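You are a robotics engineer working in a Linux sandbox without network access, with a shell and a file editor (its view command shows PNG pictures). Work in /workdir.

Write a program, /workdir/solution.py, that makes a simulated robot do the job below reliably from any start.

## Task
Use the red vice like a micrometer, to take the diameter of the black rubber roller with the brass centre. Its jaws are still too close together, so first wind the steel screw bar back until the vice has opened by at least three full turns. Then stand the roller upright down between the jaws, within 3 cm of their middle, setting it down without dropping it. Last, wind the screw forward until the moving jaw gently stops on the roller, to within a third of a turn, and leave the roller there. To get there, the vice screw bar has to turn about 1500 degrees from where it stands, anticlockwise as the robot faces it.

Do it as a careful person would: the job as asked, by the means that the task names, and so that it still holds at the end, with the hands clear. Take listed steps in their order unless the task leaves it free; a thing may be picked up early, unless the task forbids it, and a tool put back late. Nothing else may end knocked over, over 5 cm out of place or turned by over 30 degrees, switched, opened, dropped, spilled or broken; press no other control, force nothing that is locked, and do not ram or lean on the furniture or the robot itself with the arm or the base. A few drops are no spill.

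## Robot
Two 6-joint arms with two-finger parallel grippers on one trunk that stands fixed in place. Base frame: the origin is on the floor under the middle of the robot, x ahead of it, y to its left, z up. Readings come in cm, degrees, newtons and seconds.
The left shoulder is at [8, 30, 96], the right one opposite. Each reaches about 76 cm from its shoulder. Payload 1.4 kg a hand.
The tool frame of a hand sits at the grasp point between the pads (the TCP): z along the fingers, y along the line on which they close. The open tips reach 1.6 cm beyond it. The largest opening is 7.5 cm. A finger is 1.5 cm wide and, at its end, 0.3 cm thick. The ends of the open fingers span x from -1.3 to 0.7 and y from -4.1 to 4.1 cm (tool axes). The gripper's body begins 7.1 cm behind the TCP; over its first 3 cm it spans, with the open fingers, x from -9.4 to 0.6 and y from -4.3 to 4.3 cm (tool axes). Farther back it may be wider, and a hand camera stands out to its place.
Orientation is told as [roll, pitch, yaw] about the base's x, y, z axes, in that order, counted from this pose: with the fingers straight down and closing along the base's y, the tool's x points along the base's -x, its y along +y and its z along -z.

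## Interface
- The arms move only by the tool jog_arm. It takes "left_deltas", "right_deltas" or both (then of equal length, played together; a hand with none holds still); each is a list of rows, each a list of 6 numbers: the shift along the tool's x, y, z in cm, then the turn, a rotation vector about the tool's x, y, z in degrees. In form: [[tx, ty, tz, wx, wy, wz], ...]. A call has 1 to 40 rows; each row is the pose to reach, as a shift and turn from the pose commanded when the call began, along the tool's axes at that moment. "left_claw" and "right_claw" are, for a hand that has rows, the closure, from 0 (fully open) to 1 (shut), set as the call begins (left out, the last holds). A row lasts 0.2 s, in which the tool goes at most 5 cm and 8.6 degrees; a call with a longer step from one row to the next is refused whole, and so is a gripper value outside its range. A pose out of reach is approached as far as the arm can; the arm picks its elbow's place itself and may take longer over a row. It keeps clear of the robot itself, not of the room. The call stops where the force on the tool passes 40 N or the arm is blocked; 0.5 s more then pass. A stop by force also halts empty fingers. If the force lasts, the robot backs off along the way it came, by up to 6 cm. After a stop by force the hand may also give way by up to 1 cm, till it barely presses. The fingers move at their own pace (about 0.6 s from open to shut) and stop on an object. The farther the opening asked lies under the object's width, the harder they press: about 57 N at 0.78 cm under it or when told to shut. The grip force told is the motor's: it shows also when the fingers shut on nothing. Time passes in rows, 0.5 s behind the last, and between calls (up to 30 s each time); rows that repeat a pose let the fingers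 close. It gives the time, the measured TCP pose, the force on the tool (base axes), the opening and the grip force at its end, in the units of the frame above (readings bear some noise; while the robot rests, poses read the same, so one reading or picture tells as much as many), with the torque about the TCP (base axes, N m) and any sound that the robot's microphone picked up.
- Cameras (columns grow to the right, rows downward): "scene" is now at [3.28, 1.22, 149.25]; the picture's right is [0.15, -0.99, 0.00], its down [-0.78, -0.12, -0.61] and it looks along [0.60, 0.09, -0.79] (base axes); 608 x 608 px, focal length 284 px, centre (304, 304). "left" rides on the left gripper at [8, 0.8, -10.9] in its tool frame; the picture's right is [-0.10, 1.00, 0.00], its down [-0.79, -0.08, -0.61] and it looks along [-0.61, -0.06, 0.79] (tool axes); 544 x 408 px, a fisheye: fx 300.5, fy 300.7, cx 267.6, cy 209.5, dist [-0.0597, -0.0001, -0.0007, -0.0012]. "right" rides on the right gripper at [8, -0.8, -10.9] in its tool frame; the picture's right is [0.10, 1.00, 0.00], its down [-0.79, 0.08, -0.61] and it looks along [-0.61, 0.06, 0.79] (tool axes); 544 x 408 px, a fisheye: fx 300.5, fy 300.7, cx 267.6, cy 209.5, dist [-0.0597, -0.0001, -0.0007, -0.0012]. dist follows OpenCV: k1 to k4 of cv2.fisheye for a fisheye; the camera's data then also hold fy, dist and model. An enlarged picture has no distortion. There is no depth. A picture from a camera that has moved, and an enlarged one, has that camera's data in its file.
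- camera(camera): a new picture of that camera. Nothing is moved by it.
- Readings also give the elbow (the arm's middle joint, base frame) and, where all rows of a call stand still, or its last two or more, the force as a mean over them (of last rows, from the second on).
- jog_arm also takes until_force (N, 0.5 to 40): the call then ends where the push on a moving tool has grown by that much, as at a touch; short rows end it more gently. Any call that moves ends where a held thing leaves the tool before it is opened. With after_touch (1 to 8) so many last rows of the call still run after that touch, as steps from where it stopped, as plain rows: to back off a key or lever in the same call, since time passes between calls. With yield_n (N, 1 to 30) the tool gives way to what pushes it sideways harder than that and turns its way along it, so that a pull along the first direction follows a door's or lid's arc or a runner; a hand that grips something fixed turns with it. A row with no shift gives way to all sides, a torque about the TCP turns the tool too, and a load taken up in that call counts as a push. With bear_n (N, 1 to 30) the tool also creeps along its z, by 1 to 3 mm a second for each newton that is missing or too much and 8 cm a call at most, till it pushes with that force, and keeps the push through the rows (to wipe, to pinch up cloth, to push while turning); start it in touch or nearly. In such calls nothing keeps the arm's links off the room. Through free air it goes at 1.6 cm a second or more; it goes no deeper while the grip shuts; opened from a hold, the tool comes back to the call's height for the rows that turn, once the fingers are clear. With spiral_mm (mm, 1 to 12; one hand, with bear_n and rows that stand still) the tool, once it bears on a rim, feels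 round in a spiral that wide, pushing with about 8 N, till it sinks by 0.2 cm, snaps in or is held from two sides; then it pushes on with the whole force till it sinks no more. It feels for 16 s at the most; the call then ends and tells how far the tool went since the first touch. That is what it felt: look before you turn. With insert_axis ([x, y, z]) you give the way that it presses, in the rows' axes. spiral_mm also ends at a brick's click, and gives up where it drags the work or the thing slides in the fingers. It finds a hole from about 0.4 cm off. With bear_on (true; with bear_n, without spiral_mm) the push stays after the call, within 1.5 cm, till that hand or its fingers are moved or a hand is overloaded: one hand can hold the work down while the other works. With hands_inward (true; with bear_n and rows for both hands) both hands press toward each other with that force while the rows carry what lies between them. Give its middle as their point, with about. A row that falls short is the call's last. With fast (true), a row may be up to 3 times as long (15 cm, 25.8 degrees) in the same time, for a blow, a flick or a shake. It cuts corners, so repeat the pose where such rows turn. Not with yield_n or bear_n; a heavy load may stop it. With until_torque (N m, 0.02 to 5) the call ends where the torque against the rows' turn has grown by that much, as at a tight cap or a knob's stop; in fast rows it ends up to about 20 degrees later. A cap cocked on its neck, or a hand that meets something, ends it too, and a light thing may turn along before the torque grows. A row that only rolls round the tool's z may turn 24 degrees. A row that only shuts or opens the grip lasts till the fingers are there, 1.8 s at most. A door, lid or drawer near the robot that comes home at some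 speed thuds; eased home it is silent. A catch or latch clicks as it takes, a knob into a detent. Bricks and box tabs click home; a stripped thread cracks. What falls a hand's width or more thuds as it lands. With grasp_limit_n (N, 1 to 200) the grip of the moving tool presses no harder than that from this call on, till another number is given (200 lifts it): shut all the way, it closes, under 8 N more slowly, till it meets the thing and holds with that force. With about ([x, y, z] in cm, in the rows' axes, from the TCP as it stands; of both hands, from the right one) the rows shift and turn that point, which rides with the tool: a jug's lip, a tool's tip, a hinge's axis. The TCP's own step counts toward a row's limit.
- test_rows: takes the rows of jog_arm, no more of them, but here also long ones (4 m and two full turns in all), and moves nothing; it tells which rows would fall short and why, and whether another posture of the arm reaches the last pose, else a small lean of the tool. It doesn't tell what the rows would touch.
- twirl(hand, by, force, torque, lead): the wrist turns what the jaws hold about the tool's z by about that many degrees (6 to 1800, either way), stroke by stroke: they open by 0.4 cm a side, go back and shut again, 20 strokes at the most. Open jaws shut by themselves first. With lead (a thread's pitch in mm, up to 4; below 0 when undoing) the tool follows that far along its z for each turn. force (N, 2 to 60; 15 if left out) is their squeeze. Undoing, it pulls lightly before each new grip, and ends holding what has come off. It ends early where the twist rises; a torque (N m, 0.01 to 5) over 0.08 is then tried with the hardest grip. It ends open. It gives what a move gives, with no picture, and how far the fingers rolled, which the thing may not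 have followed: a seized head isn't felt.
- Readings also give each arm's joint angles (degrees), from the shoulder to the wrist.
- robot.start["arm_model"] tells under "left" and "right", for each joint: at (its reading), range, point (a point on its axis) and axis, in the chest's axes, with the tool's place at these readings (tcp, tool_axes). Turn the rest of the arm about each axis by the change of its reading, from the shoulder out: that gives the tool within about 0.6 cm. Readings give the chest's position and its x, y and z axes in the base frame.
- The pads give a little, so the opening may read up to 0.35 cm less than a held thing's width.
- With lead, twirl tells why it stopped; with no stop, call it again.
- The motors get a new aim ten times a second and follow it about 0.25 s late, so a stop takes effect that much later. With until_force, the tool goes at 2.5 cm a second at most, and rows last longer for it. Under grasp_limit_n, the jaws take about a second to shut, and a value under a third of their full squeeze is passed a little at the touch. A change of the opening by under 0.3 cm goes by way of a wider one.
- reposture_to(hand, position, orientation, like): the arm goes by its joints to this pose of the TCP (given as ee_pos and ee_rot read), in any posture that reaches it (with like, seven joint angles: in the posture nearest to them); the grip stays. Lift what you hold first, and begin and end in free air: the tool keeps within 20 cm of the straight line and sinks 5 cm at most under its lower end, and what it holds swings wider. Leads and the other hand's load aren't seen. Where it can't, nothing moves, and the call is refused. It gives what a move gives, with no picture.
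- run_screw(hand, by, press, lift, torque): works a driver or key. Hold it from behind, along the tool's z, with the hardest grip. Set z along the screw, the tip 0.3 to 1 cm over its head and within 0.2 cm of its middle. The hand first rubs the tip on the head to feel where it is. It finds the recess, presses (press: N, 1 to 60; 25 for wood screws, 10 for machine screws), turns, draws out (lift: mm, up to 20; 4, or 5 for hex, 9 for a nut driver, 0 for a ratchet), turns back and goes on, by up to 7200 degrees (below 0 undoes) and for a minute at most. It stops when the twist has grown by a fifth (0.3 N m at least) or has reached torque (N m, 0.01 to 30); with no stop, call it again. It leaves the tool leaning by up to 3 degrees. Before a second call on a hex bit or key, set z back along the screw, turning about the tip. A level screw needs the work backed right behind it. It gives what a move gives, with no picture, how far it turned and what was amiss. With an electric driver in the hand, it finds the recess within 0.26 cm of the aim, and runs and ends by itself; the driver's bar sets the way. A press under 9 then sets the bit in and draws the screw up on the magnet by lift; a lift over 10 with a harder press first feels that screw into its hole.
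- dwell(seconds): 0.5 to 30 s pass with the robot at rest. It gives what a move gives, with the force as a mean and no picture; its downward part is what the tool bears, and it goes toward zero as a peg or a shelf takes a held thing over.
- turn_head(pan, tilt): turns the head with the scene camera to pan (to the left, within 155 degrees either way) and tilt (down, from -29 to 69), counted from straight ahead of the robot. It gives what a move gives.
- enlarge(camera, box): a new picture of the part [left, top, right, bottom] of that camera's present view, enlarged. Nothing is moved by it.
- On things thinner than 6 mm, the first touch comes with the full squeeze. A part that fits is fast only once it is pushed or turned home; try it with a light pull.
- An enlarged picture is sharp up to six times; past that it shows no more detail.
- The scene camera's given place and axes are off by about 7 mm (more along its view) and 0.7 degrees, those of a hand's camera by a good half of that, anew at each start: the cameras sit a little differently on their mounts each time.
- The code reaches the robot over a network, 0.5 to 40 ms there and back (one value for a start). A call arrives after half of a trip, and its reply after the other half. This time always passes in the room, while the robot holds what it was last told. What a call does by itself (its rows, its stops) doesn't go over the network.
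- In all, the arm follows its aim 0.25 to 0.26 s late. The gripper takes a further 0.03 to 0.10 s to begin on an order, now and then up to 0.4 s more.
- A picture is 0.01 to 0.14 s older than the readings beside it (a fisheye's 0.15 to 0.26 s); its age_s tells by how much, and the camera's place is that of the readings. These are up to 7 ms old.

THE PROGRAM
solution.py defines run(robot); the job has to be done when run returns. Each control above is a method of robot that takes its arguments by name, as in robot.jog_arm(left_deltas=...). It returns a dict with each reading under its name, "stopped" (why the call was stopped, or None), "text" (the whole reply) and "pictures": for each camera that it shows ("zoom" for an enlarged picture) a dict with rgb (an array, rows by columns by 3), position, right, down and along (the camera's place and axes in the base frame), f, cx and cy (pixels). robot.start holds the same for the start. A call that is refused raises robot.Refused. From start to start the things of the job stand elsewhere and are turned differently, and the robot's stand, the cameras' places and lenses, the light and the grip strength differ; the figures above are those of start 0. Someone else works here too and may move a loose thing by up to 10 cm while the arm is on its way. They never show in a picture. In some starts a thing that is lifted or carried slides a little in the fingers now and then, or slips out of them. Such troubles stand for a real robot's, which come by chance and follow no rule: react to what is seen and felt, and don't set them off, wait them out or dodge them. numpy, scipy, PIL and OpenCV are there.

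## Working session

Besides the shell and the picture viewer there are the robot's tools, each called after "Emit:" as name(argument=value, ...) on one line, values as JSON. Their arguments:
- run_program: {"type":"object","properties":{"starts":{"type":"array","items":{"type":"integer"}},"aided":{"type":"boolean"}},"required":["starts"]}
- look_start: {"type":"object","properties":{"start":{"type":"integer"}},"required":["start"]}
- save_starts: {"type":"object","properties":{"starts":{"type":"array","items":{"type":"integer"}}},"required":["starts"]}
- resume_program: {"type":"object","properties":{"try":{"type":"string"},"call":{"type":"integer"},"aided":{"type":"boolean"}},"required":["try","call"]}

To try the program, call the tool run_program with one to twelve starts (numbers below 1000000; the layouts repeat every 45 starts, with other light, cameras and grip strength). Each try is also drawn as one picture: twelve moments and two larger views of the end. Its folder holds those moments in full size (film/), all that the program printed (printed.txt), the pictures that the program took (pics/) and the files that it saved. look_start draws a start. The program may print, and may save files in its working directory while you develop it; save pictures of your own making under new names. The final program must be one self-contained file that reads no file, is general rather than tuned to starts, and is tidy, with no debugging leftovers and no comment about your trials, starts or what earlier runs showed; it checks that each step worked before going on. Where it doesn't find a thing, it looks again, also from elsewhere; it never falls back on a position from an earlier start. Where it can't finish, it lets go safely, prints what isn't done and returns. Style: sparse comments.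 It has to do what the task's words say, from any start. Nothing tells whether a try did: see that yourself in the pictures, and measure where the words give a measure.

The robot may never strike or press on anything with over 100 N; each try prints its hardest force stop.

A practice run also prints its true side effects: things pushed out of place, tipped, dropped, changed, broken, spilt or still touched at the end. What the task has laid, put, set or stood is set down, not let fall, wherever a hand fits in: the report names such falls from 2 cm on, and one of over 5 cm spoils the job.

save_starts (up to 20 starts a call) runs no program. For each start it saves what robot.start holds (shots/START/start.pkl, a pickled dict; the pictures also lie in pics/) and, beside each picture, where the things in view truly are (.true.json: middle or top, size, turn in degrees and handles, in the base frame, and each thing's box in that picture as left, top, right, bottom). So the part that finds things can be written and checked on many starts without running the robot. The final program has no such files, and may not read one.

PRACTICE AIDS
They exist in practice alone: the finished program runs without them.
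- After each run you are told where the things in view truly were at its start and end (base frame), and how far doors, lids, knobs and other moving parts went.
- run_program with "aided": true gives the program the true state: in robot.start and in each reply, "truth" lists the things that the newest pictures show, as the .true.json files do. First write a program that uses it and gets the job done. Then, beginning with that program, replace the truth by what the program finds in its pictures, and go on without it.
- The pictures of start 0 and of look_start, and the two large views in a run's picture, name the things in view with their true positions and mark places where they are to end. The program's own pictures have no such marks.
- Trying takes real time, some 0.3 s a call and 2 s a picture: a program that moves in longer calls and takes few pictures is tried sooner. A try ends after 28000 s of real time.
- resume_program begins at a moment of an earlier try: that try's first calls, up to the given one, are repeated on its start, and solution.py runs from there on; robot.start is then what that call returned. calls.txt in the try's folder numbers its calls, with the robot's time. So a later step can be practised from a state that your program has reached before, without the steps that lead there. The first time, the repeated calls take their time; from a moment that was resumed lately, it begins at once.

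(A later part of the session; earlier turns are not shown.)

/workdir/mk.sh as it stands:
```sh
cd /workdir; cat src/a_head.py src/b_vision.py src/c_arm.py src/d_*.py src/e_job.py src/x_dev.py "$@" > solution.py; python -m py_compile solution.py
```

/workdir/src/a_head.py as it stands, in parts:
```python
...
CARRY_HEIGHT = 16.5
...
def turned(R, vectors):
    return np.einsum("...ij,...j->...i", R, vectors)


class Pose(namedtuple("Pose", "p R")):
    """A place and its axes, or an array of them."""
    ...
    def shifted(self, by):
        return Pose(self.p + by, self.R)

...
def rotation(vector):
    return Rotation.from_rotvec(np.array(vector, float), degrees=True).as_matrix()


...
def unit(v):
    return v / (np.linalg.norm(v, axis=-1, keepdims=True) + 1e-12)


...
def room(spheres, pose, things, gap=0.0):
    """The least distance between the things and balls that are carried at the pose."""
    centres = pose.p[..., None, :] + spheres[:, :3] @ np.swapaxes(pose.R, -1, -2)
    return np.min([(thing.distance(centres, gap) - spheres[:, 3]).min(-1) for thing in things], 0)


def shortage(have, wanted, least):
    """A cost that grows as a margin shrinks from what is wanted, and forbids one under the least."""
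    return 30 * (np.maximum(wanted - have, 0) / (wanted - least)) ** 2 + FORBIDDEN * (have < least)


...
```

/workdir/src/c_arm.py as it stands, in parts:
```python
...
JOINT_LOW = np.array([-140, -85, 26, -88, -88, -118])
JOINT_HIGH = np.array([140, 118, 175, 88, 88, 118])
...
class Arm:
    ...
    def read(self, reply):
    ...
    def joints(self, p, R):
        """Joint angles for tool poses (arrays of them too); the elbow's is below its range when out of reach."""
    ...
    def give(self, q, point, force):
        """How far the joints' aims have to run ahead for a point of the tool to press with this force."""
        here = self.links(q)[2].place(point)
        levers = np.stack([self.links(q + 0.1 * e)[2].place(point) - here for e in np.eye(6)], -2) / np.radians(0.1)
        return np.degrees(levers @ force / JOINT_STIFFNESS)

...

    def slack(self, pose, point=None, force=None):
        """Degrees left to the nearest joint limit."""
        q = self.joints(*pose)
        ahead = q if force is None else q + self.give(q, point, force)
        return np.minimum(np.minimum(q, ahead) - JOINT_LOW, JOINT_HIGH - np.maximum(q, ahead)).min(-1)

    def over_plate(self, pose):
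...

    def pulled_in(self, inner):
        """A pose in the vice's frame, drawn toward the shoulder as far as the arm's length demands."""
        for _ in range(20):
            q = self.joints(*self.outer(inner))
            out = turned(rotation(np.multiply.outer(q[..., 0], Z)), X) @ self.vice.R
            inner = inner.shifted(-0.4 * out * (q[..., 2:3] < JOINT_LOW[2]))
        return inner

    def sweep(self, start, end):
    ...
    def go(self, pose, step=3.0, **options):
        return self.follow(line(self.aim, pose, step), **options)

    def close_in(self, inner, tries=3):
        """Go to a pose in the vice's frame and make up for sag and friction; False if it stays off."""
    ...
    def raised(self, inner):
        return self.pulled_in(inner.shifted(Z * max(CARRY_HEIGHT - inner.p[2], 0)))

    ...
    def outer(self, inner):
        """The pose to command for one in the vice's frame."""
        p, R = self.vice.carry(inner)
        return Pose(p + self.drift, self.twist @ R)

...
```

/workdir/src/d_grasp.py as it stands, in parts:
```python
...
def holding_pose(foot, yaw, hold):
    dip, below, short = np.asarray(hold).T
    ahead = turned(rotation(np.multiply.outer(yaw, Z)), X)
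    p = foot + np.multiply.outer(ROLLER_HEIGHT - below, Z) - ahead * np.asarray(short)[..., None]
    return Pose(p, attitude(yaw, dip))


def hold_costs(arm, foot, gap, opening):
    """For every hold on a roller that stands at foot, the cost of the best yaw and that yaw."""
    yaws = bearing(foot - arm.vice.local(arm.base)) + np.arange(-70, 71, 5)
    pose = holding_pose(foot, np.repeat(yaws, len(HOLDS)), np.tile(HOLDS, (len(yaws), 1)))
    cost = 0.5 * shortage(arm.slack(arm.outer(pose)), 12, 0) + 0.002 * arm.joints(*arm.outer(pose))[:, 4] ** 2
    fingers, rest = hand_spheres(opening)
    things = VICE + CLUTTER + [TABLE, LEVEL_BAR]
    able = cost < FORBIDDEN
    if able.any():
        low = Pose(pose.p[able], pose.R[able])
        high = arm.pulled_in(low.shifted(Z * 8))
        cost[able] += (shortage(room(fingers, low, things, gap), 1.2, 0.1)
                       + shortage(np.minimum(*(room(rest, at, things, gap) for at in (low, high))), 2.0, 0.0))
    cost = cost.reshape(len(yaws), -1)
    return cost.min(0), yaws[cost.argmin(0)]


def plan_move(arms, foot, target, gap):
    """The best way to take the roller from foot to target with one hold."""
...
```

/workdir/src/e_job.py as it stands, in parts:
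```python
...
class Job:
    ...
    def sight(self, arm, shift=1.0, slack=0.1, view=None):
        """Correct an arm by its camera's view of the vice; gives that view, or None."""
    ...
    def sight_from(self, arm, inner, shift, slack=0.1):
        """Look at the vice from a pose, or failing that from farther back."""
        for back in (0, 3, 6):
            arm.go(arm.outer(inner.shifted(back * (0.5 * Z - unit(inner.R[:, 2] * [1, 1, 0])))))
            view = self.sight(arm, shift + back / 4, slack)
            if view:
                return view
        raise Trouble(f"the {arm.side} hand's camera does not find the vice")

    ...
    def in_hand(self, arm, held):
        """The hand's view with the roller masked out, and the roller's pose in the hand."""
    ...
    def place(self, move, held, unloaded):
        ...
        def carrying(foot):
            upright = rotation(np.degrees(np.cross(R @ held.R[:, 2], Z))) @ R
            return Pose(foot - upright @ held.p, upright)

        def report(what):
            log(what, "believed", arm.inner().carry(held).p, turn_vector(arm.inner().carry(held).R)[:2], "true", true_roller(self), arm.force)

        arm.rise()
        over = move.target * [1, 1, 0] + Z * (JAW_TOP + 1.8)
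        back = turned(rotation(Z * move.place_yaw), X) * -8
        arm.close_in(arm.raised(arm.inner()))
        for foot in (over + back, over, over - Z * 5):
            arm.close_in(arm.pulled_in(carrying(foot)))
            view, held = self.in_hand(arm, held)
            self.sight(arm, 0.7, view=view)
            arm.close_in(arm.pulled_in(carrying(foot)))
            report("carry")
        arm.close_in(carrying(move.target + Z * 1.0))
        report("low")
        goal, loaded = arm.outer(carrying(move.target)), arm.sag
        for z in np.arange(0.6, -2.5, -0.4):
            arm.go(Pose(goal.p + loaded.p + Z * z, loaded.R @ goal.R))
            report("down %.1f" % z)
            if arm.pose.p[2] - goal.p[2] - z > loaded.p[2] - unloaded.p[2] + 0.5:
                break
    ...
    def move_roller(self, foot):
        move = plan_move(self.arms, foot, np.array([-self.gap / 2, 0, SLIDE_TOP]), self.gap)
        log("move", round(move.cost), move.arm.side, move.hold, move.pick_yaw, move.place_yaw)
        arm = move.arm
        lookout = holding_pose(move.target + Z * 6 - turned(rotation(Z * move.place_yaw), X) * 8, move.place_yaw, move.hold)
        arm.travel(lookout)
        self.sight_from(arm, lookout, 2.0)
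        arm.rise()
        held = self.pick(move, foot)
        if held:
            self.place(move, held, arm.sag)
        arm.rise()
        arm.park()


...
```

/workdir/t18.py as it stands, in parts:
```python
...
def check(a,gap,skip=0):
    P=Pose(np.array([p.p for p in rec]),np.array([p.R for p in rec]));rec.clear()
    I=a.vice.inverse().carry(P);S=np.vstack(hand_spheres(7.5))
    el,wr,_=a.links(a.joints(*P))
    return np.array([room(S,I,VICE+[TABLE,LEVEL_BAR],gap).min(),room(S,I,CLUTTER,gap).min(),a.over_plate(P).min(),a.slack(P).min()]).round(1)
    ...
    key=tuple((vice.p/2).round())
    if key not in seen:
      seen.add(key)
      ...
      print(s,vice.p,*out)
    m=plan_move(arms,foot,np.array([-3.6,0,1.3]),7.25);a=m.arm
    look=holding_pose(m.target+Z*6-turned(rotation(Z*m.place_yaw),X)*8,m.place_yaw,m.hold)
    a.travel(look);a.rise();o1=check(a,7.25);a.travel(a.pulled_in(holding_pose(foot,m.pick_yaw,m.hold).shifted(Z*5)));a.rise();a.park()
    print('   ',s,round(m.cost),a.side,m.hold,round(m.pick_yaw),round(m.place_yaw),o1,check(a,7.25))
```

```bash
cd /workdir; python - <<'E'
p='src/c_arm.py';s=open(p).read()
s=s.replace('''    def slack(self, pose, point=None, force=None):
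        """Degrees left to the nearest joint limit."""
        q = self.joints(*pose)
        ahead = q if force is None else q + self.give(q, point, force)
        return np.minimum(np.minimum(q, ahead) - JOINT_LOW, JOINT_HIGH - np.maximum(q, ahead)).min(-1)
''','''    def slack(self, pose, point=None, force=None, first=0):
        """Degrees left to the nearest limit of the joints from first on."""
        q = self.joints(*pose)
        ahead = q if force is None else q + self.give(q, point, force)
        return np.minimum(np.minimum(q, ahead) - JOINT_LOW, JOINT_HIGH - np.maximum(q, ahead))[..., first:].min(-1)
''')
s=s.replace('''    def pulled_in(self, inner):
        """A pose in the vice's frame, drawn toward the shoulder as far as the arm's length demands."""
        for _ in range(20):
            q = self.joints(*self.outer(inner))
            out = turned(rotation(np.multiply.outer(q[..., 0], Z)), X) @ self.vice.R
            inner = inner.shifted(-0.4 * out * (q[..., 2:3] < JOINT_LOW[2]))
        return inner
''','''    def pulled_in(self, inner, least=0.0):
        """A pose in the vice's frame, drawn toward the shoulder by least or as far as the arm's length demands."""
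        swing = self.joints(*self.outer(inner))[..., 0]
        back = -turned(rotation(np.multiply.outer(swing, Z)), X) @ self.vice.R
        inner = inner.shifted(least * back)
        for _ in range(25):
            far = self.joints(*self.outer(inner))[..., 2:3] < JOINT_LOW[2]
            if not far.any():
                break
            inner = inner.shifted(0.4 * back * far)
        return inner
''')
s=s.replace('''        return self.pulled_in(inner.shifted(Z * max(CARRY_HEIGHT - inner.p[2], 0)))''','''        return self.pulled_in(inner.shifted(Z * np.maximum(CARRY_HEIGHT - inner.p[..., 2:], 0)))''')
open(p,'w').write(s)
p='src/d_grasp.py';s=open(p).read()
s=s.replace('''        high = arm.pulled_in(low.shifted(Z * 8))
        cost[able] += (shortage(room(fingers, low, things, gap), 1.2, 0.1)
                       + shortage(np.minimum(*(room(rest, at, things, gap) for at in (low, high))), 2.0, 0.0))
''','''        high = arm.raised(low)
        way_up = [Pose(low.p + (high.p - low.p) * part, low.R) for part in (0, 0.2, 0.4, 0.6, 0.8)]
        cost[able] += (shortage(room(fingers, low, things, gap), 1.2, 0.1)
                       + shortage(np.min([room(rest, at, things, gap) for at in way_up], 0), 2.0, 0.0)
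                       + 0.5 * shortage(arm.slack(arm.outer(high), first=3), 18, 4))
''')
open(p,'w').write(s)
p='src/e_job.py';s=open(p).read()
s=s.replace('''        back = turned(rotation(Z * move.place_yaw), X) * -8
        arm.close_in(arm.raised(arm.inner()))
        for foot in (over + back, over, over - Z * 5):
            arm.close_in(arm.pulled_in(carrying(foot)))
            view, held = self.in_hand(arm, held)
            self.sight(arm, 0.7, view=view)
            arm.close_in(arm.pulled_in(carrying(foot)))
''','''        arm.close_in(arm.raised(arm.inner()))
        for foot, back in ((over, 7), (over, 0), (over - Z * 5, 0)):
            arm.close_in(arm.pulled_in(carrying(foot), back))
            view, held = self.in_hand(arm, held)
            self.sight(arm, 0.7, view=view)
            arm.close_in(arm.pulled_in(carrying(foot), back))
''')
s=s.replace("holding_pose(move.target + Z * 6 - turned(rotation(Z * move.place_yaw), X) * 8, move.place_yaw, move.hold)","arm.pulled_in(holding_pose(move.target + Z * 6, move.place_yaw, move.hold), 7)")
s=s.replace("arm.go(arm.outer(inner.shifted(back * (0.5 * Z - unit(inner.R[:, 2] * [1, 1, 0])))))","arm.go(arm.outer(arm.pulled_in(inner.shifted(Z * back / 2), back)))")
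open(p,'w').write(s)
p='t18.py';s=open(p).read()
s=s.replace("holding_pose(m.target+Z*6-turned(rotation(Z*m.place_yaw),X)*8,m.place_yaw,m.hold)","a.pulled_in(holding_pose(m.target+Z*6,m.place_yaw,m.hold),7)").replace("if key not in seen:","if 0:")
s=s.replace("m=plan_move(arms,foot,np.array([-3.6,0,1.3]),7.25)","t=time.time();m=plan_move(arms,foot,np.array([-3.6,0,1.3]),7.25);t=time.time()-t").replace("o1,check(a,7.25))","o1,check(a,7.25),round(t,1),a.joints(*a.outer(holding_pose(m.target,m.place_yaw,m.hold))).round())")
open(p,'w').write(s)
E
python t18.py
```

```text
    0 8 left [37.5  1.6  0. ] -41 -9 [ 4.4  9.  18.  25.8] [ 3.1  5.9 18.8  3.3] 1.8 [-23.  39.  65.  43.  43. -46.]
    1 8 left [40.   2.2  0. ] -38 -13 [ 3.8  8.9 17.2 25.6] [ 6.6  3.2 18.8  1.7] 2.0 [-28.  34.  72.  43.  41. -48.]
    2 16 left [42.5  1.6  0. ] -51 -25 [ 4.4  9.1 16.6 25.5] [ 3.1  4.9 18.8  1.5] 2.3 [-33.  39.  62.  46.  36. -42.]
    3 15 left [27.5  1.6  0. ] -46 -10 [ 4.6  8.9 17.  25.7] [ 5.4  5.7 18.8  3.3] 2.2 [-38.  43.  61.  47.  58. -57.]
    4 2 left [50.   2.2  0. ] -42 -7 [ 3.7  8.8 14.9 21.5] [ 2.9  7.1 18.8  3.3] 2.0 [-21.  18.  91.  47.  33. -51.]
    5 5 left [45.   2.2  0. ] -38 -11 [ 3.7  8.7 13.6 21.6] [ 6.5  4.5 18.  10. ] 2.2 [-31.  23.  85.  49.  40. -57.]
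    6 53 right [22.5  0.7  1. ] -12 8 [ 5.6 12.5  9.4 30.2] [ 0.4 11.6 13.4  4.5] 1.5 [  8.  -7. 137. -17.   0.  -0.]
    7 11 left [35.   1.6  0. ] -39 -11 [ 4.5  9.2 18.7 25.2] [ 4.1  2.6 18.8  4.3] 2.0 [-31.  48.  50.  52.  48. -51.]
    8 15 left [27.5  1.6  0. ] -39 -10 [ 4.6  8.9 17.  25.7] [ 5.2  2.6 18.4 25. ] 2.2 [-38.  43.  61.  47.  58. -57.]
    9 9 left [40.   2.2  0. ] -43 -13 [ 3.8  8.9 14.3 25.1] [ 4.7  2.4 17.2 24.2] 2.1 [-34.  32.  75.  47.  44. -55.]
    10 43 left [30.   0.7  0.5] -16 -33 [ 5.4  9.1 18.9 26.6] [ 2.1  5.8 18.8  2.7] 2.1 [-37.  57.  37.  38.  41. -30.]
    11 3 left [47.5  2.2  0. ] -37 -11 [ 3.7  9.  14.3 23.2] [ 4.5  5.9 18.6  4.9] 2.1 [-24.  27.  79.  48.  35. -50.]
    12 12 left [35.   1.6  0. ] -45 -11 [ 4.5  9.2 18.7 25.2] [ 3.8  1.8 18.8  7.6] 1.9 [-31.  48.  50.  52.  48. -51.]
    13 15 left [27.5  1.6  0. ] -50 -10 [ 4.6  8.9 17.  25.7] [ 4.2  4.9 18.4 25. ] 2.1 [-38.  43.  61.  47.  58. -57.]
    14 52 right [35.   0.7  0. ] 52 16 [ 5.4  9.1 18.3 25.2] [ 0.4  8.3 18.8  5.2] 2.1 [ 37.  48.  47.  54. -48.  51.]
    15 19 right [25.   1.6  0. ] 62 11 [ 4.6  8.9 17.4 25.8] [ 4.1  8.3 18.8  1.7] 1.8 [ 39.  48.  55.  46. -60.  54.]
    16 31 left [25.   1.1  0. ] -40 -28 [ 5.1  9.  18.4 26.8] [ 4.6  1.9 18.8  0. ] 1.8 [-38.  57.  39.  32.  48. -31.]
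    17 38 right [22.5  0.7  1. ] -4 8 [ 5.6 12.5  9.4 30.2] [ 1.5  8.7 13.4  4.6] 1.5 [  8.  -7. 137. -17.   0.  -0.]
    18 13 right [35.   1.6  0. ] -31 3 [ 4.5 12.2 11.7 28.5] [ 1.6  8.  16.8  3.6] 1.9 [ 10.  -0. 122.   3.  -6.   4.]
    19 9 left [35.   1.6  0. ] -40 -8 [ 4.5  8.9 16.9 25.7] [ 5.6  5.8 18.8  1.8] 1.8 [-30.  35.  71.  44.  49. -53.]
    20 9 left [40.   2.2  0. ] -41 -13 [ 3.8  8.9 14.3 25.1] [ 6.9  4.  17.2  5.5] 2.1 [-34.  32.  75.  47.  44. -55.]
    21 23 right [25.   1.6  0. ] 68 11 [ 4.6  8.9 17.4 25.8] [ 4.1  8.3 18.8  4.2] 1.8 [ 39.  48.  55.  46. -60.  54.]
    22 17 left [45.   1.1  0. ] -35 -18 [ 4.8  9.  16.9 25.4] [ 2.8  6.8 18.8  5.5] 2.0 [-26.  34.  68.  47.  34. -43.]
    23 9 left [40.   2.2  0. ] -46 -13 [ 3.8  8.9 14.3 25.1] [ 3.9  4.9 17.2 18.9] 2.1 [-34.  32.  75.  47.  44. -55.]
    24 10 right [30.   1.6  0. ] -42 1 [ 4.5 14.2 10.4 29.8] [ 1.8  8.  15.7  2.2] 1.6 [  1.  -3. 129.  -6.  -0.   0.]
    25 34 left [22.5  1.1  0.5] -39 -23 [ 5.2  8.9 18.2 26.7] [ 3.9  2.3 18.8  3. ] 1.6 [-40.  61.  34.  36.  54. -35.]
    26 9 left [35.   1.6  0. ] -40 -8 [ 4.5  8.9 16.9 25.7] [ 5.5  5.7 18.8  4.7] 1.9 [-30.  35.  71.  44.  49. -53.]
    27 11 left [35.   1.6  0. ] -41 -11 [ 4.5  9.2 18.7 25.2] [ 6.3  2.7 18.8  2.2] 1.9 [-31.  48.  50.  52.  48. -51.]
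    28 31 left [30.   1.6  0. ] -39 -33 [ 4.5  9.1 19.  26.5] [ 4.2  3.6 18.8  1.7] 1.8 [-37.  58.  37.  36.  40. -29.]
    29 22 left [42.5  1.1  0. ] -21 -20 [ 4.9  9.2 17.1 24.5] [ 2.5  7.2 18.8  0. ] 2.2 [-34.  43.  54.  54.  39. -48.]
    30 16 right [27.5  1.6  0. ] 48 8 [ 4.6 12.4  9.7 29.6] [ 1.2 11.3 14.8  1.1] 1.7 [  8.  -3. 131. -10.   0.  -0.]
    31 3 left [47.5  2.2  0. ] -38 -11 [ 3.7  9.  14.3 23.2] [ 4.8  5.2 18.7  0.6] 2.0 [-24.  27.  79.  48.  35. -50.]
    32 8 left [40.   2.2  0. ] -40 -13 [ 3.8  8.9 17.2 25.6] [ 4.4  2.6 18.8  3.4] 2.0 [-28.  34.  72.  43.  41. -48.]
    33 15 left [27.5  1.6  0. ] -44 -10 [ 4.6  8.9 17.  25.7] [ 5.4  4.9 18.8  1.6] 1.8 [-38.  43.  61.  47.  58. -57.]
    34 7 right [32.5  1.6  0. ] -35 1 [ 4.5 14.3 11.  29.4] [ 2.6  7.  15.9  2.3] 1.6 [  1.  -2. 126.  -1.  -0.   0.]
    35 15 left [27.5  1.6  0. ] -42 -10 [ 4.6  8.9 17.  25.7] [ 5.4  3.5 18.8  3.9] 1.9 [-38.  43.  61.  47.  58. -57.]
    36 15 left [27.5  1.6  0. ] -38 -10 [ 4.6  8.9 17.  25.7] [ 5.2  2.8 18.8 21.9] 2.0 [-38.  43.  61.  47.  58. -57.]
    37 11 left [37.5  1.6  0. ] -37 -11 [ 4.4  9.5 19.8 24. ] [ 3.7  3.3 18.8  5.5] 1.6 [-25.  54.  38.  54.  43. -45.]
    38 38 left [22.5  1.1  0.5] -41 -23 [ 5.2  8.9 18.2 26.7] [ 2.   2.  18.2 25. ] 1.9 [-40.  61.  34.  36.  54. -35.]
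    39 11 left [30.   1.6  0. ] -39 -8 [ 4.5  8.7 16.3 26.6] [ 5.2  6.1 18.8  1. ] 1.6 [-31.  33.  77.  37.  53. -51.]
    40 14 right [30.   1.1  0. ] -42 1 [ 5.  14.2 10.9 29.8] [ 2.   7.8 15.7  0.2] 1.5 [  1.  -4. 128.  -5.  -0.   0.]
    41 15 left [27.5  1.6  0. ] -47 -10 [ 4.6  8.9 17.  25.7] [ 5.2  5.3 18.8 17.6] 1.9 [-38.  43.  61.  47.  58. -57.]
    42 10 left [32.5  1.6  0. ] -39 -8 [ 4.5  8.8 16.7 26.1] [ 5.6  6.2 18.8  0.4] 1.6 [-30.  34.  74.  41.  51. -52.]
    43 5 left [47.5  2.2  0. ] -24 -11 [ 3.7  9.  14.3 23.2] [ 2.   7.8 18.6  0.1] 1.9 [-24.  27.  79.  48.  35. -50.]
    44 20 left [32.5  1.1  0. ] -50 -23 [ 5.   9.3 18.9 26.5] [ 3.7  3.2 18.8  3.8] 1.6 [-32.  53.  43.  42.  43. -36.]
```

```bash
cd /workdir; sh mk.sh
```

```text
(no output)
```

Emit:
run_program(starts=[0,34,15], aided=true)

```text
start 0: the program ran to its end; ended at 504 s after 424 calls; force stops 0; side effects: none; picture: runs/013_start0/film.png
truly, at the start (base frame, cm): vice screw bar middle [52.1, 11.1, 89.6], turned to 2880.0 degrees (shut 0.0, open 200.0); bumper roller middle [72.8, 35.1, 88.9], turned 150.0 degrees; vice jaw middle [57.4, 16.4, 92.0], slid to 4.8 (shut 0.0, open 8.0); drive shaft middle [48.1, 62.1, 86.2], turned -44.0 degrees; drive shaft middle [53.7, 68.0, 86.2], turned -41.0 degrees; demagnetiser hold button middle [64.6, 64.6, 89.3], slid to -0.0 (shut 0.0, open 0.4)
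truly, at the end (base frame, cm): vice screw bar middle [52.1, 11.1, 89.6], turned to 2905.5 degrees (shut 0.0, open 200.0); bumper roller middle [58.9, 18.0, 95.1], turned 169.0 degrees; vice jaw middle [57.4, 16.3, 92.0], slid to 4.84 (shut 0.0, open 8.0); drive shaft middle [48.1, 62.1, 86.2], turned -44.0 degrees; drive shaft middle [53.7, 68.0, 86.2], turned -41.0 degrees
truly, parts that move: vice screw bar turns from 0 (shut) to 200 (open) degrees: 2880 at the start, 2880 to 4328.5 on the way, 2905.5 at the end; vice jaw slides from 0 (shut) to 80 (open) mm: 48 at the start, 48 to 72.1 on the way, 48.4 at the end; demagnetiser hold button slides from 0 (shut) to 4 (open) mm: -0 at the start, -0 to -0 on the way, -0 at the end; runout gauge zero button slides from 0 (shut) to 4 (open) mm: -0 at the start, -0 to -0 on the way, -0 at the end; air press left button slides from 0 (shut) to 4 (open) mm: -0 at the start, -0 to -0 on the way, -0 at the end; pressed-in bush slides from 0 (shut) to 10 (open) mm: 0 at the start, 0 to 0 on the way, 0 at the end

start 34: the program ran to its end; ended at 438 s after 407 calls; force stops 0; side effects: none; picture: runs/013_start34/film.png
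truly, at the start (base frame, cm): vice screw bar middle [39.7, -29.0, 89.6], turned to 2880.0 degrees (shut 0.0, open 200.0); bumper roller middle [70.0, -24.9, 88.9], turned 101.0 degrees; vice jaw middle [47.2, -29.0, 92.0], slid to 4.8 (shut 0.0, open 8.0); belt pulley middle [61.0, 53.8, 86.3], turned -93.0 degrees; drive shaft middle [62.1, 5.8, 86.2], turned -89.0 degrees; drive shaft middle [70.2, 6.0, 86.2], turned -86.0 degrees; bushed bracket middle [59.0, -74.7, 86.7], turned -86.0 degrees; runout gauge zero button middle [80.4, 33.7, 95.0], slid to -0.0 (shut 0.0, open 0.4); belt pulley middle [60.8, 65.9, 86.3], turned -87.0 degrees; runout gauge power switch middle [79.9, 49.3, 95.0], turned to 90.0 degrees (shut 0.0, open 90.0)
truly, at the end (base frame, cm): vice screw bar middle [39.6, -29.0, 89.6], turned to 2944.4 degrees (shut 0.0, open 200.0); bumper roller middle [49.3, -29.1, 95.1], turned 142.0 degrees; vice jaw middle [47.0, -29.0, 92.0], slid to 4.91 (shut 0.0, open 8.0)
truly, parts that move: vice screw bar turns from 0 (shut) to 200 (open) degrees: 2880 at the start, 2880 to 4330.2 on the way, 2944.4 at the end; vice jaw slides from 0 (shut) to 80 (open) mm: 48 at the start, 48 to 72.2 on the way, 49.1 at the end; runout gauge zero button slides from 0 (shut) to 4 (open) mm: -0 at the start, -0 to -0 on the way, -0 at the end; runout gauge power switch turns from 0 (shut) to 90 (open) degrees: 90 at the start, 90 to 90 on the way, 90 at the end; demagnetiser hold button slides from 0 (shut) to 4 (open) mm: -0 at the start, -0 to -0 on the way, -0 at the end; air press left button slides from 0 (shut) to 4 (open) mm: -0 at the start, -0 to -0 on the way, -0 at the end

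start 15: the program ran to its end; ended at 497 s after 422 calls; force stops 0; side effects: none; picture: runs/013_start15/film.png
truly, at the start (base frame, cm): vice screw bar middle [50.0, 0.9, 89.6], turned to 2880.0 degrees (shut 0.0, open 200.0); bumper roller middle [76.7, -21.5, 88.9], turned 31.0 degrees; vice jaw middle [55.3, -4.4, 92.0], slid to 4.8 (shut 0.0, open 8.0); bushed bracket middle [31.3, -45.0, 86.7], turned -131.0 degrees; pressed-in bush middle [31.1, -45.3, 87.7], slid to 0.0 (shut 0.0, open 1.0); air press left button middle [48.2, -48.2, 88.6], slid to -0.0 (shut 0.0, open 0.4); bushed bracket middle [20.0, -56.3, 86.7], turned -129.0 degrees; pressed-in bush middle [19.8, -56.6, 87.7], slid to 0.0 (shut 0.0, open 1.0); air press pressure dial middle [26.9, -67.9, 89.1], turned to 0.0 degrees (shut 0.0, open 120.0)
truly, at the end (base frame, cm): vice screw bar middle [50.0, 1.0, 89.6], turned to 2905.2 degrees (shut 0.0, open 200.0); bumper roller middle [56.8, -5.9, 95.1], turned -11.0 degrees; vice jaw middle [55.2, -4.3, 92.0], slid to 4.84 (shut 0.0, open 8.0); pressed-in bush middle [19.8, -56.6, 87.7], slid to 0.0 (shut 0.0, open 1.0); bushed bracket middle [20.0, -56.3, 86.7], turned -129.0 degrees; pressed-in bush middle [31.1, -45.3, 87.7], slid to 0.0 (shut 0.0, open 1.0); bushed bracket middle [31.3, -45.0, 86.7], turned -131.0 degrees; air press pressure dial middle [26.9, -67.9, 89.1], turned to 0.0 degrees (shut 0.0, open 120.0); pressed-in bearing middle [9.2, -68.6, 87.6], slid to 0.0 (shut 0.0, open 0.8); idler pulley middle [9.2, -68.6, 86.3], turned -135.0 degrees; air press left button middle [48.2, -48.2, 88.6], slid to -0.0 (shut 0.0, open 0.4); air press right button middle [19.9, -76.5, 88.6], slid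 to -0.0 (shut 0.0, open 0.4); air press ram middle [43.1, -71.4, 106.9], slid to -0.0 (shut 0.0, open 8.7)
truly, parts that move: vice screw bar turns from 0 (shut) to 200 (open) degrees: 2880 at the start, 2880 to 4330.3 on the way, 2905.2 at the end; vice jaw slides from 0 (shut) to 80 (open) mm: 48 at the start, 48 to 72.2 on the way, 48.4 at the end; pressed-in bush slides from 0 (shut) to 10 (open) mm: 0 at the start, 0 to 0 on the way, 0 at the end; air press left button slides from 0 (shut) to 4 (open) mm: -0 at the start, -0 to -0 on the way, -0 at the end; air press pressure dial turns from 0 (shut) to 120 (open) degrees: 0 at the start, 0 to 0 on the way, 0 at the end; air press ram slides from 0 (shut) to 87 (open) mm: -0 at the start, -0 to -0 on the way, -0 at the end; pressed-in bearing slides from 0 (shut) to 8 (open) mm: 0 at the start, 0 to 0 on the way, 0 at the end; air press right button slides from 0 (shut) to 4 (open) mm: -0 at the start, -0 to -0 on the way, -0 at the end
```

```bash
cd /workdir; grep -v "^PIC" runs/013_start0/log.txt | grep -v want | cut -c1-200; grep want runs/013_start0/log.txt | tail -48 | cut -c1-140
```

```text
vice 0.79 [58.86 19.37 90.16] 4.85 0.82 224
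crank right 1 105 10 [(10, 0, 60), (10, 0, 60), (10, 0, 60), (10, 0, 60), (10, 0, 60), (20, 0, 45), (10, 0, 30), (0, 0, 15), (0, 0, 0), (0, 10, -15), (10, 10, -30), (0, 10, -45), (0, 10, -60), (0, 10,
sight True 0.69 114 gap 5.04 4.85 [ 1.38  0.04 -0.4 ] [-0.72 -3.45  2.31] [0.25 0.05 0.04 0.3 ]
sight True 0.73 177 gap 4.86 4.85 [ 1.51  0.16 -0.12] [-0.8  -3.43  2.23] [0.11 0.04 0.02 0.09]
bar error -0.0 clarity 12.1 turn 0 true 0.0
sight True 0.76 123 gap 5.06 5.02 [ 1.59 -0.03 -0.13] [-1.23 -3.03  1.55] [0.12 0.05 0.03 0.09]
bar error -4.3 clarity 2.6 turn 102 true 102.09999999999991
sight True 0.72 116 gap 5.36 5.32 [ 1.58 -0.02 -0.1 ] [-1.29 -2.87  1.38] [0.13 0.05 0.03 0.09]
bar error -2.0 clarity 3.0 turn 285 true 284.3000000000002
sight True 0.73 109 gap 5.66 5.63 [ 1.51 -0.11 -0.23] [-1.14 -3.41  1.84] [0.13 0.06 0.03 0.09]
bar error -1.0 clarity 4.0 turn 467 true 466.1999999999998
sight True 0.72 118 gap 5.96 5.92 [ 1.62 -0.04 -0.14] [-1.25 -2.94  1.57] [0.13 0.05 0.03 0.09]
bar error -3.1 clarity 2.6 turn 644 true 643.8000000000002
sight True 0.72 113 gap 6.27 6.23 [ 1.56 -0.09 -0.2 ] [-1.25 -3.25  1.7 ] [0.12 0.05 0.03 0.09]
bar error -1.7 clarity 3.3 turn 826 true 825.9000000000001
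sight True 0.75 120 gap 6.56 6.53 [ 1.55 -0.05 -0.16] [-1.27 -3.1   1.58] [0.13 0.05 0.03 0.09]
bar error -2.3 clarity 2.7 turn 1006 true 1005.0999999999999
sight True 0.75 120 gap 6.86 6.83 [ 1.58 -0.03 -0.16] [-1.28 -3.05  1.6 ] [0.13 0.05 0.03 0.09]
bar error -2.5 clarity 2.8 turn 1187 true 1186.1
sight True 0.74 118 gap 7.15 7.12 [ 1.57 -0.04 -0.11] [-1.39 -3.1   1.62] [0.13 0.05 0.03 0.1 ]
bar error -2.5 clarity 2.5 turn 1364 true 1363.8000000000002
overview [58.76 19.33 90.25] 7.21 7.26 0.84 235
read_screw 1420 1449 true 1448.5
overview [58.81 19.34 90.2 ] 7.22 7.26 0.82 230
  roller? [19.11  2.38 -4.63] 0.87 52 True 41
  roller? [19.09  2.38 -4.62] 0.85 51 True 39
roller [19.11  2.38 -4.63] [-0.24 -0.09 -0.  ] (array([21.56,  2.33, -4.6 ]), 0)
move 8 left [42.5  2.2  0. ] -40.639413956203 -14.282785559344696
sight True 0.86 206 gap 7.23 7.26 [1.83 0.02 0.03] [-0.11 -1.68  1.38] [0.09 0.03 0.03 0.07]
  close_in [17.66  3.58  5.32] miss [-0.06  0.11  0.21] sag [ 0.16 -0.1  -0.54] [-0.12  0.21 -0.34] [4.  0.1 1.5]
watch [0.63 0.4  0.15] [ 0.64 -0.57 -0.  ] 1.0 66 [0.06 0.05 0.04 1.07 1.13] hand [17.68  3.6   5.31] (array([21.56,  2.33, -4.6 ]), 0)
  close_in [18.42  3.69  3.9 ] miss [0.03 0.03 0.22] sag [0.03 0.09 0.38] [-0.11 -0.33 -0.38] [-2.1  0.  -1.7]
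watch [0.22 0.2  0.04] [ 0.54 -0.71 -0.  ] 1.0 66 [0.05 0.05 0.04 1.07 1.07] hand [18.42  3.69  3.93] (array([21.56,  2.33, -4.6 ]), 0)
  close_in [19.57  2.95  1.15] miss [-0.09  0.12  0.01] sag [-0.05  0.19 -0.5 ] [-0.01  0.24 -0.3 ] [9.4 0.  0.6]
watch [ 0.07  0.09 -0.03] [ 1.66  0.32 -0.  ] 1.0 64 [0.04 0.04 0.03 0.81 0.8 ] hand [19.51  2.99  0.93] (array([21.56,  2.33, -4.6 ]), 0)
  close_in [19.35  3.27  0.56] miss [-0.05 -0.07  0.57] sag [0.02 0.21 0.11] [ 0.2  -0.34 -0.23] [ 0.4 -1.8 -0.9]
gripped 5.04 (array([21.63,  2.4 , -4.5 ]), 0)
  close_in [13.1   8.41 16.74] miss [-0.18  0.21 -0.24] sag [0.48 0.17 1.14] [ 0.2  -1.96  0.08] [-1.   0.2 -0.3]
  close_in [-7.05  6.84 14.73] miss [-0.01 -0.11 -0.04] sag [-0.1   0.18  1.09] [-0.04 -1.85  0.51] [ 4.1 -2.3  0.9]
in hand [-0.1   0.29  0.06] [1.07 0.36 0.  ] 0.98 40 [0.09 0.09 0.05 1.89 1.83] 5.04
sight True 0.85 109 gap 7.28 7.26 [1.85 0.11 0.04] [-0.3  -1.68  1.47] [0.1  0.04 0.05 0.08]
  close_in [-7.01  6.7  14.63] miss [ 0.08 -0.12 -0.01] sag [0.15 0.15 1.09] [-0.27 -2.18  0.56] [ 2.5 -0.3 -1.2]
carry believed [-6.37  6.62  9.41] [ 0.35 -0.11] true (array([-4.18,  6.58,  9.4 ]), 1) [ 2.5 -0.3 -1.2]
  close_in [-4.22  0.13 14.74] miss [-0.04 -0.02 -0.12] sag [0.23 0.04 0.34] [-0.01 -1.14  0.52] [-3.2  2.2 -2. ]
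in hand [ 0.    0.02 -0.01] [0.11 0.08 0.  ] 1.0 41 [0.09 0.09 0.05 1.92 1.82] 5.04
sight True 0.84 88 gap 7.22 7.26 [1.94 0.1  0.18] [-0.06 -0.87  1.2 ] [0.1  0.08 0.06 0.08]
  close_in [-4.28  0.15 14.56] miss [ 0.01 -0.05  0.07] sag [0.23 0.04 0.34] [-0.01 -1.14  0.52] [-10.    6.   -7.2]
carry believed [-3.63  0.06  9.33] [ 0.05 -0.1 ] true (array([-1.5 , -0.07,  9.6 ]), 1) [-10.    6.   -7.2]
  close_in [-4.24  0.15  9.59] miss [-0.03 -0.05  0.04] sag [0.31 0.03 1.47] [-0.55 -2.03  0.12] [-4.5  3.2 -4.9]
in hand [ 0.1  -0.14  0.02] [-0.11 -0.41 -0.  ] 0.78 14 [0.17 0.2  0.08 2.38 2.14] 5.04
sight True 0.73 60 gap 7.25 7.26 [1.85 0.22 0.17] [-0.31 -2.33  0.11] [0.1  0.04 0.02 0.1 ]
  close_in [-4.35  0.08  9.8 ] miss [-0.04  0.11 -0.19] sag [0.31 0.03 1.47] [-0.55 -2.03  0.12] [ 8.6 -4.8  1.7]
carry believed [-3.58 -0.09  4.59] [ 0.12 -0.12] true (array([-1.57, -0.14,  4.7 ]), 1) [ 8.6 -4.8  1.7]
  close_in [-4.37  0.13  7.72] miss [-0.02  0.06 -0.21] sag [0.31 0.03 1.47] [-0.55 -2.03  0.12] [ 5.2 -2.6  0.9]
low believed [-3.61 -0.03  2.51] [ 0.28 -0.09] true (array([-1.57,  0.  ,  2.6 ]), 1) [ 5.2 -2.6  0.9]
down 0.6 believed [-3.59  0.01  2.05] [ 0.28 -0.08] true (array([-1.57,  0.  ,  2.1 ]), 1) [ 5.9 -3.4 -0.7]
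down 0.2 believed [-3.64  0.07  1.6 ] [ 0.28 -0.09] true (array([-1.64,  0.07,  1.7 ]), 1) [ 6.6 -3.5  0.5]
down -0.2 believed [-3.62  0.06  1.57] [ 0.18 -0.15] true (array([-1.64,  0.07,  1.7 ]), 1) [ 6.5 -4.3  1.8]
down -0.6 believed [-3.62  0.04  1.55] [ 0.07 -0.21] true (array([-1.64,  0.07,  1.7 ]), 1) [ 6.1 -4.5  3.4]
down -1.0 believed [-3.62  0.02  1.55] [-0.46 -0.3 ] true (array([-1.64,  0.07,  1.7 ]), 2) [ 4.7 -3.6  5.6]
down -1.4 believed [-3.63  0.01  1.57] [-0.94 -0.41] true (array([-1.64,  0.07,  1.7 ]), 2) [ 4.7 -3.   4.4]
down -1.8 believed [-3.61  0.01  1.55] [-1.08 -0.57] true (array([-1.64,  0.07,  1.8 ]), 3) [ 3.8 -2.4  5. ]
open believed [-3.28 -0.21  1.56] [-1.8  -0.82] true (array([-1.5 , -0.07,  1.6 ]), 0) [ 1.5 -1.2  1.9]
overview [58.82 19.34 90.21] 7.24 7.26 0.76 209
  roller? [-2.92 -0.42  1.29] 0.64 28 True 37
  roller? [-3.45 -0.16  1.29] 0.76 31 True 35
  roller? [-3.48 -0.15  1.29] 0.78 32 True 33
roller [-3.48 -0.15  1.29] [-0.36  0.18 -0.  ] (array([-1.5 , -0.07,  1.6 ]), 0)
crank right -1 75 10 [(-10, 0, -60), (-10, 0, -60), (-10, 0, -60), (-10, 0, -60), (-10, 0, -60), (-20, 0, -45), (-10, 0, -30), (0, 0, -15), (0, 0, 0), (0, 0, 15), (-10, 10, 30), (0, 10, 45), (0, 10, 6
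sight True 0.72 125 gap 7.49 7.26 [2.05 0.22 0.52] [-1.62 -1.68  1.84] [0.27 0.05 0.04 0.3 ]
sight True 0.72 140 gap 7.27 7.26 [2.19 0.   0.28] [-1.47 -2.14  1.51] [0.13 0.04 0.03 0.1 ]
bar error -0.3 clarity 9.4 turn 1448 true 1448.5
sight True 0.74 119 gap 7.1 7.07 [1.86 0.13 0.44] [-1.05 -1.79  1.79] [0.14 0.04 0.03 0.1 ]
bar error 5.7 clarity 2.4 turn 1341 true 1341.1999999999998
sight True 0.76 126 gap 6.78 6.76 [1.94 0.27 0.57] [-1.3  -1.71  1.72] [0.14 0.03 0.03 0.1 ]
bar error 3.2 clarity 1.6 turn 1154 true 1153.5
sight True 0.72 109 gap 6.5 6.47 [1.95 0.22 0.54] [-1.39 -1.78  1.97] [0.13 0.04 0.03 0.09]
bar error 0.5 clarity 2.3 turn 975 true 975.0999999999999
sight True 0.69 104 gap 6.2 6.17 [1.92 0.21 0.51] [-1.35 -1.8   1.95] [0.13 0.04 0.03 0.09]
bar error 1.5 clarity 2.5 turn 796 true 796.1999999999998
sight True 0.74 121 gap 5.9 5.87 [1.93 0.35 0.58] [-1.47 -1.71  1.62] [0.13 0.03 0.03 0.09]
bar error 3.1 clarity 2.1 turn 618 true 617.9000000000001
sight True 0.73 110 gap 5.6 5.57 [1.95 0.22 0.6 ] [-1.36 -1.72  1.93] [0.13 0.04 0.03 0.09]
bar error -0.1 clarity 2.3 turn 436 true 435.0999999999999
sight True 0.78 121 gap 5.3 5.27 [1.94 0.22 0.54] [-1.29 -1.86  1.73] [0.12 0.04 0.03 0.09]
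bar error 1.5 clarity 1.8 turn 256 true 255.80000000000018
sight True 0.68 108 gap 5.0 4.97 [1.96 0.27 0.62] [-1.57 -1.68  1.8 ] [0.12 0.04 0.03 0.09]
bar error 3.0 clarity 2.3 turn 80 true 79.5
STOPPED call 414 jog_arm stopped in row 1 (right hand): the arm was blocked (hand on something outside); the commanded pose is now the measured one
STOPPED call 415 jog_arm stopped in row 5 (right hand): the arm was blocked (hand on something outside); the commanded pose is now the measured one
STOPPED call 416 jog_arm stopped in row 5 (right hand): the arm was blocked (hand on something outside); the commanded pose is now the measured one
overview [58.78 19.33 90.24] 4.87 4.87 0.73 200
read_screw 12 26 true 25.5
overview [58.86 19.36 90.16] 4.88 4.89 0.71 194
  roller? [-2.35 -0.14  1.29] 0.79 27 True 29
  roller? [-2.36 -0.13  1.3 ] 0.82 28 True 27
roller [-2.36 -0.13  1.3 ] [-0.35  0.17  0.  ] (array([-0.36,  0.07,  1.6 ]), 0)
  want -51 front -57 turn 303 true 308 r 6.3 x -0.2 force 1.9 soft 0.97 F 0.8 |F| 1 tilt 1 (array([-0.43,  0.  ,  1.7 ]), 0)
  want -77 front -77 turn 283 true 288 r 6.3 x -0.3 force 2.0 soft 0.78 F 2.4 |F| 5 tilt 1 (array([-0.43,  0.  ,  1.7 ]), 0)
  want -97 front -89 turn 271 true 276 r 5.9 x -0.0 force 2.9 soft 0.74 F 2.7 |F| 5 tilt 1 (array([-0.43,  0.  ,  1.7 ]), 0)
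  want -105 front -106 turn 254 true 258 r 6.0 x -0.0 force 2.8 soft 0.76 F 4.0 |F| 4 tilt 0 (array([-0.43,  0.  ,  1.7 ]), 0)
  want 96 front 95 turn 256 true 256 r 6.4 x -0.1 force 0.0 soft 0.73 F 0.0 |F| 0 tilt 0 (array([-0.43,  0.  ,  1.7 ]), 0)
  want 85 front 85 turn 256 true 256 r 6.1 x -0.0 force 0.0 soft 0.73 F 0.6 |F| 2 tilt 0 (array([-0.43,  0.  ,  1.7 ]), 0)
  want 75 front 75 turn 256 true 256 r 6.0 x 0.1 force 0.1 soft 0.76 F -0.3 |F| 2 tilt 0 (array([-0.43,  0.  ,  1.7 ]), 0)
  want 65 front 73 turn 253 true 254 r 6.0 x 0.2 force 0.9 soft 0.80 F 1.8 |F| 4 tilt 1 (array([-0.43,  0.  ,  1.7 ]), 0)
  want 63 front 70 turn 250 true 252 r 5.9 x 0.2 force 1.6 soft 0.82 F 2.1 |F| 4 tilt 1 (array([-0.43,  0.  ,  1.7 ]), 0)
  want 60 front 65 turn 245 true 247 r 5.8 x 0.2 force 2.2 soft 0.84 F 2.2 |F| 4 tilt 1 (array([-0.43,  0.  ,  1.7 ]), 0)
  want 55 front 61 turn 241 true 243 r 5.7 x 0.1 force 2.7 soft 0.88 F 2.9 |F| 4 tilt 1 (array([-0.43,  0.  ,  1.7 ]), 0)
  want 51 front 53 turn 234 true 236 r 5.7 x 0.0 force 3.0 soft 0.91 F 2.6 |F| 4 tilt 1 (array([-0.43,  0.  ,  1.7 ]), 0)
  want 43 front 46 turn 226 true 230 r 5.7 x -0.1 force 3.2 soft 0.97 F 3.5 |F| 4 tilt 2 (array([-0.43,  0.  ,  1.7 ]), 0)
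  want 36 front 31 turn 212 true 216 r 5.8 x -0.2 force 2.8 soft 1.00 F 4.1 |F| 5 tilt 2 (array([-0.43,  0.  ,  1.7 ]), 0)
  want 21 front 15 turn 195 true 200 r 5.9 x -0.2 force 2.3 soft 1.13 F 4.2 |F| 4 tilt 2 (array([-0.43,  0.  ,  1.7 ]), 0)
  want 5 front 2 turn 182 true 187 r 6.1 x -0.2 force 2.1 soft 1.23 F 5.4 |F| 6 tilt 1 (array([-0.43,  0.  ,  1.7 ]), 0)
  want -8 front -10 turn 171 true 176 r 6.1 x -0.2 force 2.0 soft 1.22 F 3.7 |F| 7 tilt 0 (array([-0.43,  0.  ,  1.7 ]), 0)
  want -20 front -19 turn 161 true 166 r 6.1 x -0.2 force 2.0 soft 1.18 F 3.4 |F| 6 tilt 0 (array([-0.43,  0.  ,  1.7 ]), 0)
  want -29 front -30 turn 150 true 156 r 6.1 x -0.2 force 2.0 soft 1.12 F 2.8 |F| 6 tilt 0 (array([-0.43,  0.  ,  1.7 ]), 0)
  want -40 front -48 turn 132 true 137 r 6.3 x -0.2 force 1.3 soft 1.06 F -0.9 |F| 2 tilt 1 (array([-0.43,  0.  ,  1.7 ]), 0)
  want -58 front -53 turn 127 true 133 r 6.2 x -0.2 force 1.8 soft 0.91 F 0.7 |F| 7 tilt 1 (array([-0.43,  0.  ,  1.7 ]), 0)
  want -63 front -60 turn 120 true 126 r 6.2 x -0.1 force 2.1 soft 0.87 F 1.2 |F| 6 tilt 1 (array([-0.43,  0.  ,  1.7 ]), 0)
  want -70 front -65 turn 115 true 120 r 6.2 x -0.1 force 2.6 soft 0.83 F 2.3 |F| 2 tilt 1 (array([-0.43,  0.  ,  1.7 ]), 0)
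  want -75 front -72 turn 108 true 113 r 6.2 x -0.2 force 2.9 soft 0.80 F 1.2 |F| 8 tilt 1 (array([-0.43,  0.  ,  1.7 ]), 0)
  want -82 front -81 turn 99 true 104 r 6.1 x -0.2 force 3.0 soft 0.77 F 2.6 |F| 5 tilt 1 (array([-0.43,  0.  ,  1.7 ]), 0)
  want -91 front -92 turn 88 true 92 r 6.0 x -0.1 force 2.9 soft 0.75 F 2.9 |F| 4 tilt 1 (array([-0.43,  0.  ,  1.7 ]), 0)
  want -102 front -103 turn 77 true 80 r 6.0 x 0.1 force 2.8 soft 0.76 F 2.9 |F| 7 tilt 1 (array([-0.43,  0.  ,  1.7 ]), 0)
  want 100 front 100 turn 80 true 80 r 6.3 x -0.1 force 0.0 soft 0.74 F 0.6 |F| 1 tilt 1 (array([-0.43,  0.  ,  1.7 ]), 0)
  want 90 front 90 turn 80 true 80 r 6.0 x 0.0 force 0.1 soft 0.73 F 0.7 |F| 1 tilt 0 (array([-0.43,  0.  ,  1.7 ]), 0)
  want 80 front 80 turn 80 true 80 r 5.9 x 0.1 force 0.0 soft 0.74 F 0.5 |F| 4 tilt 0 (array([-0.43,  0.  ,  1.7 ]), 0)
  want 70 front 77 turn 77 true 79 r 5.7 x 0.2 force 0.8 soft 0.79 F 1.7 |F| 4 tilt 1 (array([-0.43,  0.  ,  1.7 ]), 0)
  want 67 front 74 turn 74 true 77 r 5.6 x 0.2 force 1.6 soft 0.80 F 1.9 |F| 3 tilt 2 (array([-0.43,  0.  ,  1.7 ]), 0)
  want 64 front 70 turn 70 true 73 r 5.5 x 0.2 force 2.2 soft 0.82 F 2.3 |F| 6 tilt 2 (array([-0.43,  0.  ,  1.6 ]), 0)
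  want 60 front 65 turn 65 true 68 r 5.5 x 0.2 force 2.7 soft 0.85 F 1.3 |F| 4 tilt 1 (array([-0.43,  0.  ,  1.6 ]), 0)
  want 55 front 59 turn 60 true 63 r 5.4 x 0.1 force 3.2 soft 0.89 F 3.5 |F| 8 tilt 2 (array([-0.43,  0.  ,  1.6 ]), 0)
  want 49 front 54 turn 54 true 59 r 5.3 x 0.1 force 3.6 soft 0.93 F 4.4 |F| 5 tilt 2 (array([-0.43,  0.  ,  1.6 ]), 0)
  want 44 front 51 turn 51 true 56 r 5.2 x 0.1 force 4.2 soft 0.97 F 5.4 |F| 5 tilt 3 (array([-0.43,  0.  ,  1.6 ]), 0)
  want 41 front 44 turn 45 true 51 r 5.2 x 0.1 force 4.5 soft 0.99 F 5.4 |F| 6 tilt 3 (array([-0.43,  0.  ,  1.6 ]), 0)
  want 34 front 38 turn 38 true 44 r 5.3 x 0.0 force 4.8 soft 1.01 F 4.1 |F| 5 tilt 3 (array([-0.43,  0.  ,  1.6 ]), 0)
  want 28 front 32 turn 32 true 39 r 5.3 x -0.1 force 5.1 soft 1.06 F 5.6 |F| 7 tilt 2 (array([-0.43,  0.  ,  1.6 ]), 0)
  want 22 front 24 turn 24 true 32 r 5.3 x 0.0 force 5.3 soft 1.13 F 5.9 |F| 7 tilt 1 (array([-0.36,  0.07,  1.6 ]), 0)
  want 14 front 19 turn 19 true 27 r 5.3 x 0.1 force 5.6 soft 1.20 F 4.6 |F| 7 tilt 1 (array([-0.36,  0.07,  1.6 ]), 0)
  want 9 front 17 turn 17 true 26 r 5.2 x 0.2 force 6.2 soft 1.23 F 9.1 |F| 12 tilt 2 (array([-0.36,  0.07,  1.6 ]), 0)
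  want 7 front 17 turn 17 true 26 r 5.2 x 0.2 force 6.9 soft 1.24 F 8.6 |F| 11 tilt 2 (array([-0.36,  0.07,  1.6 ]), 0)
  want 7 front 17 turn 17 true 26 r 5.2 x 0.1 force 7.6 soft 1.24 F 9.0 |F| 11 tilt 2 (array([-0.36,  0.07,  1.6 ]), 0)
  want 7 front 26 turn 17 true 26 r 5.4 x 0.3 force 9.0 soft 1.24 F 0.1 |F| 1 tilt 4 (array([-0.36,  0.07,  1.6 ]), 0)
  want 16 front 26 turn 17 true 26 r 5.3 x 0.3 force 9.7 soft 1.18 F 0.6 |F| 1 tilt 3 (array([-0.36,  0.07,  1.6 ]), 0)
  want 16 front 30 turn 17 true 26 r 5.4 x 0.4 force 10.0 soft 1.19 F 0.2 |F| 2 tilt 4 (array([-0.36,  0.07,  1.6 ]), 0)
```

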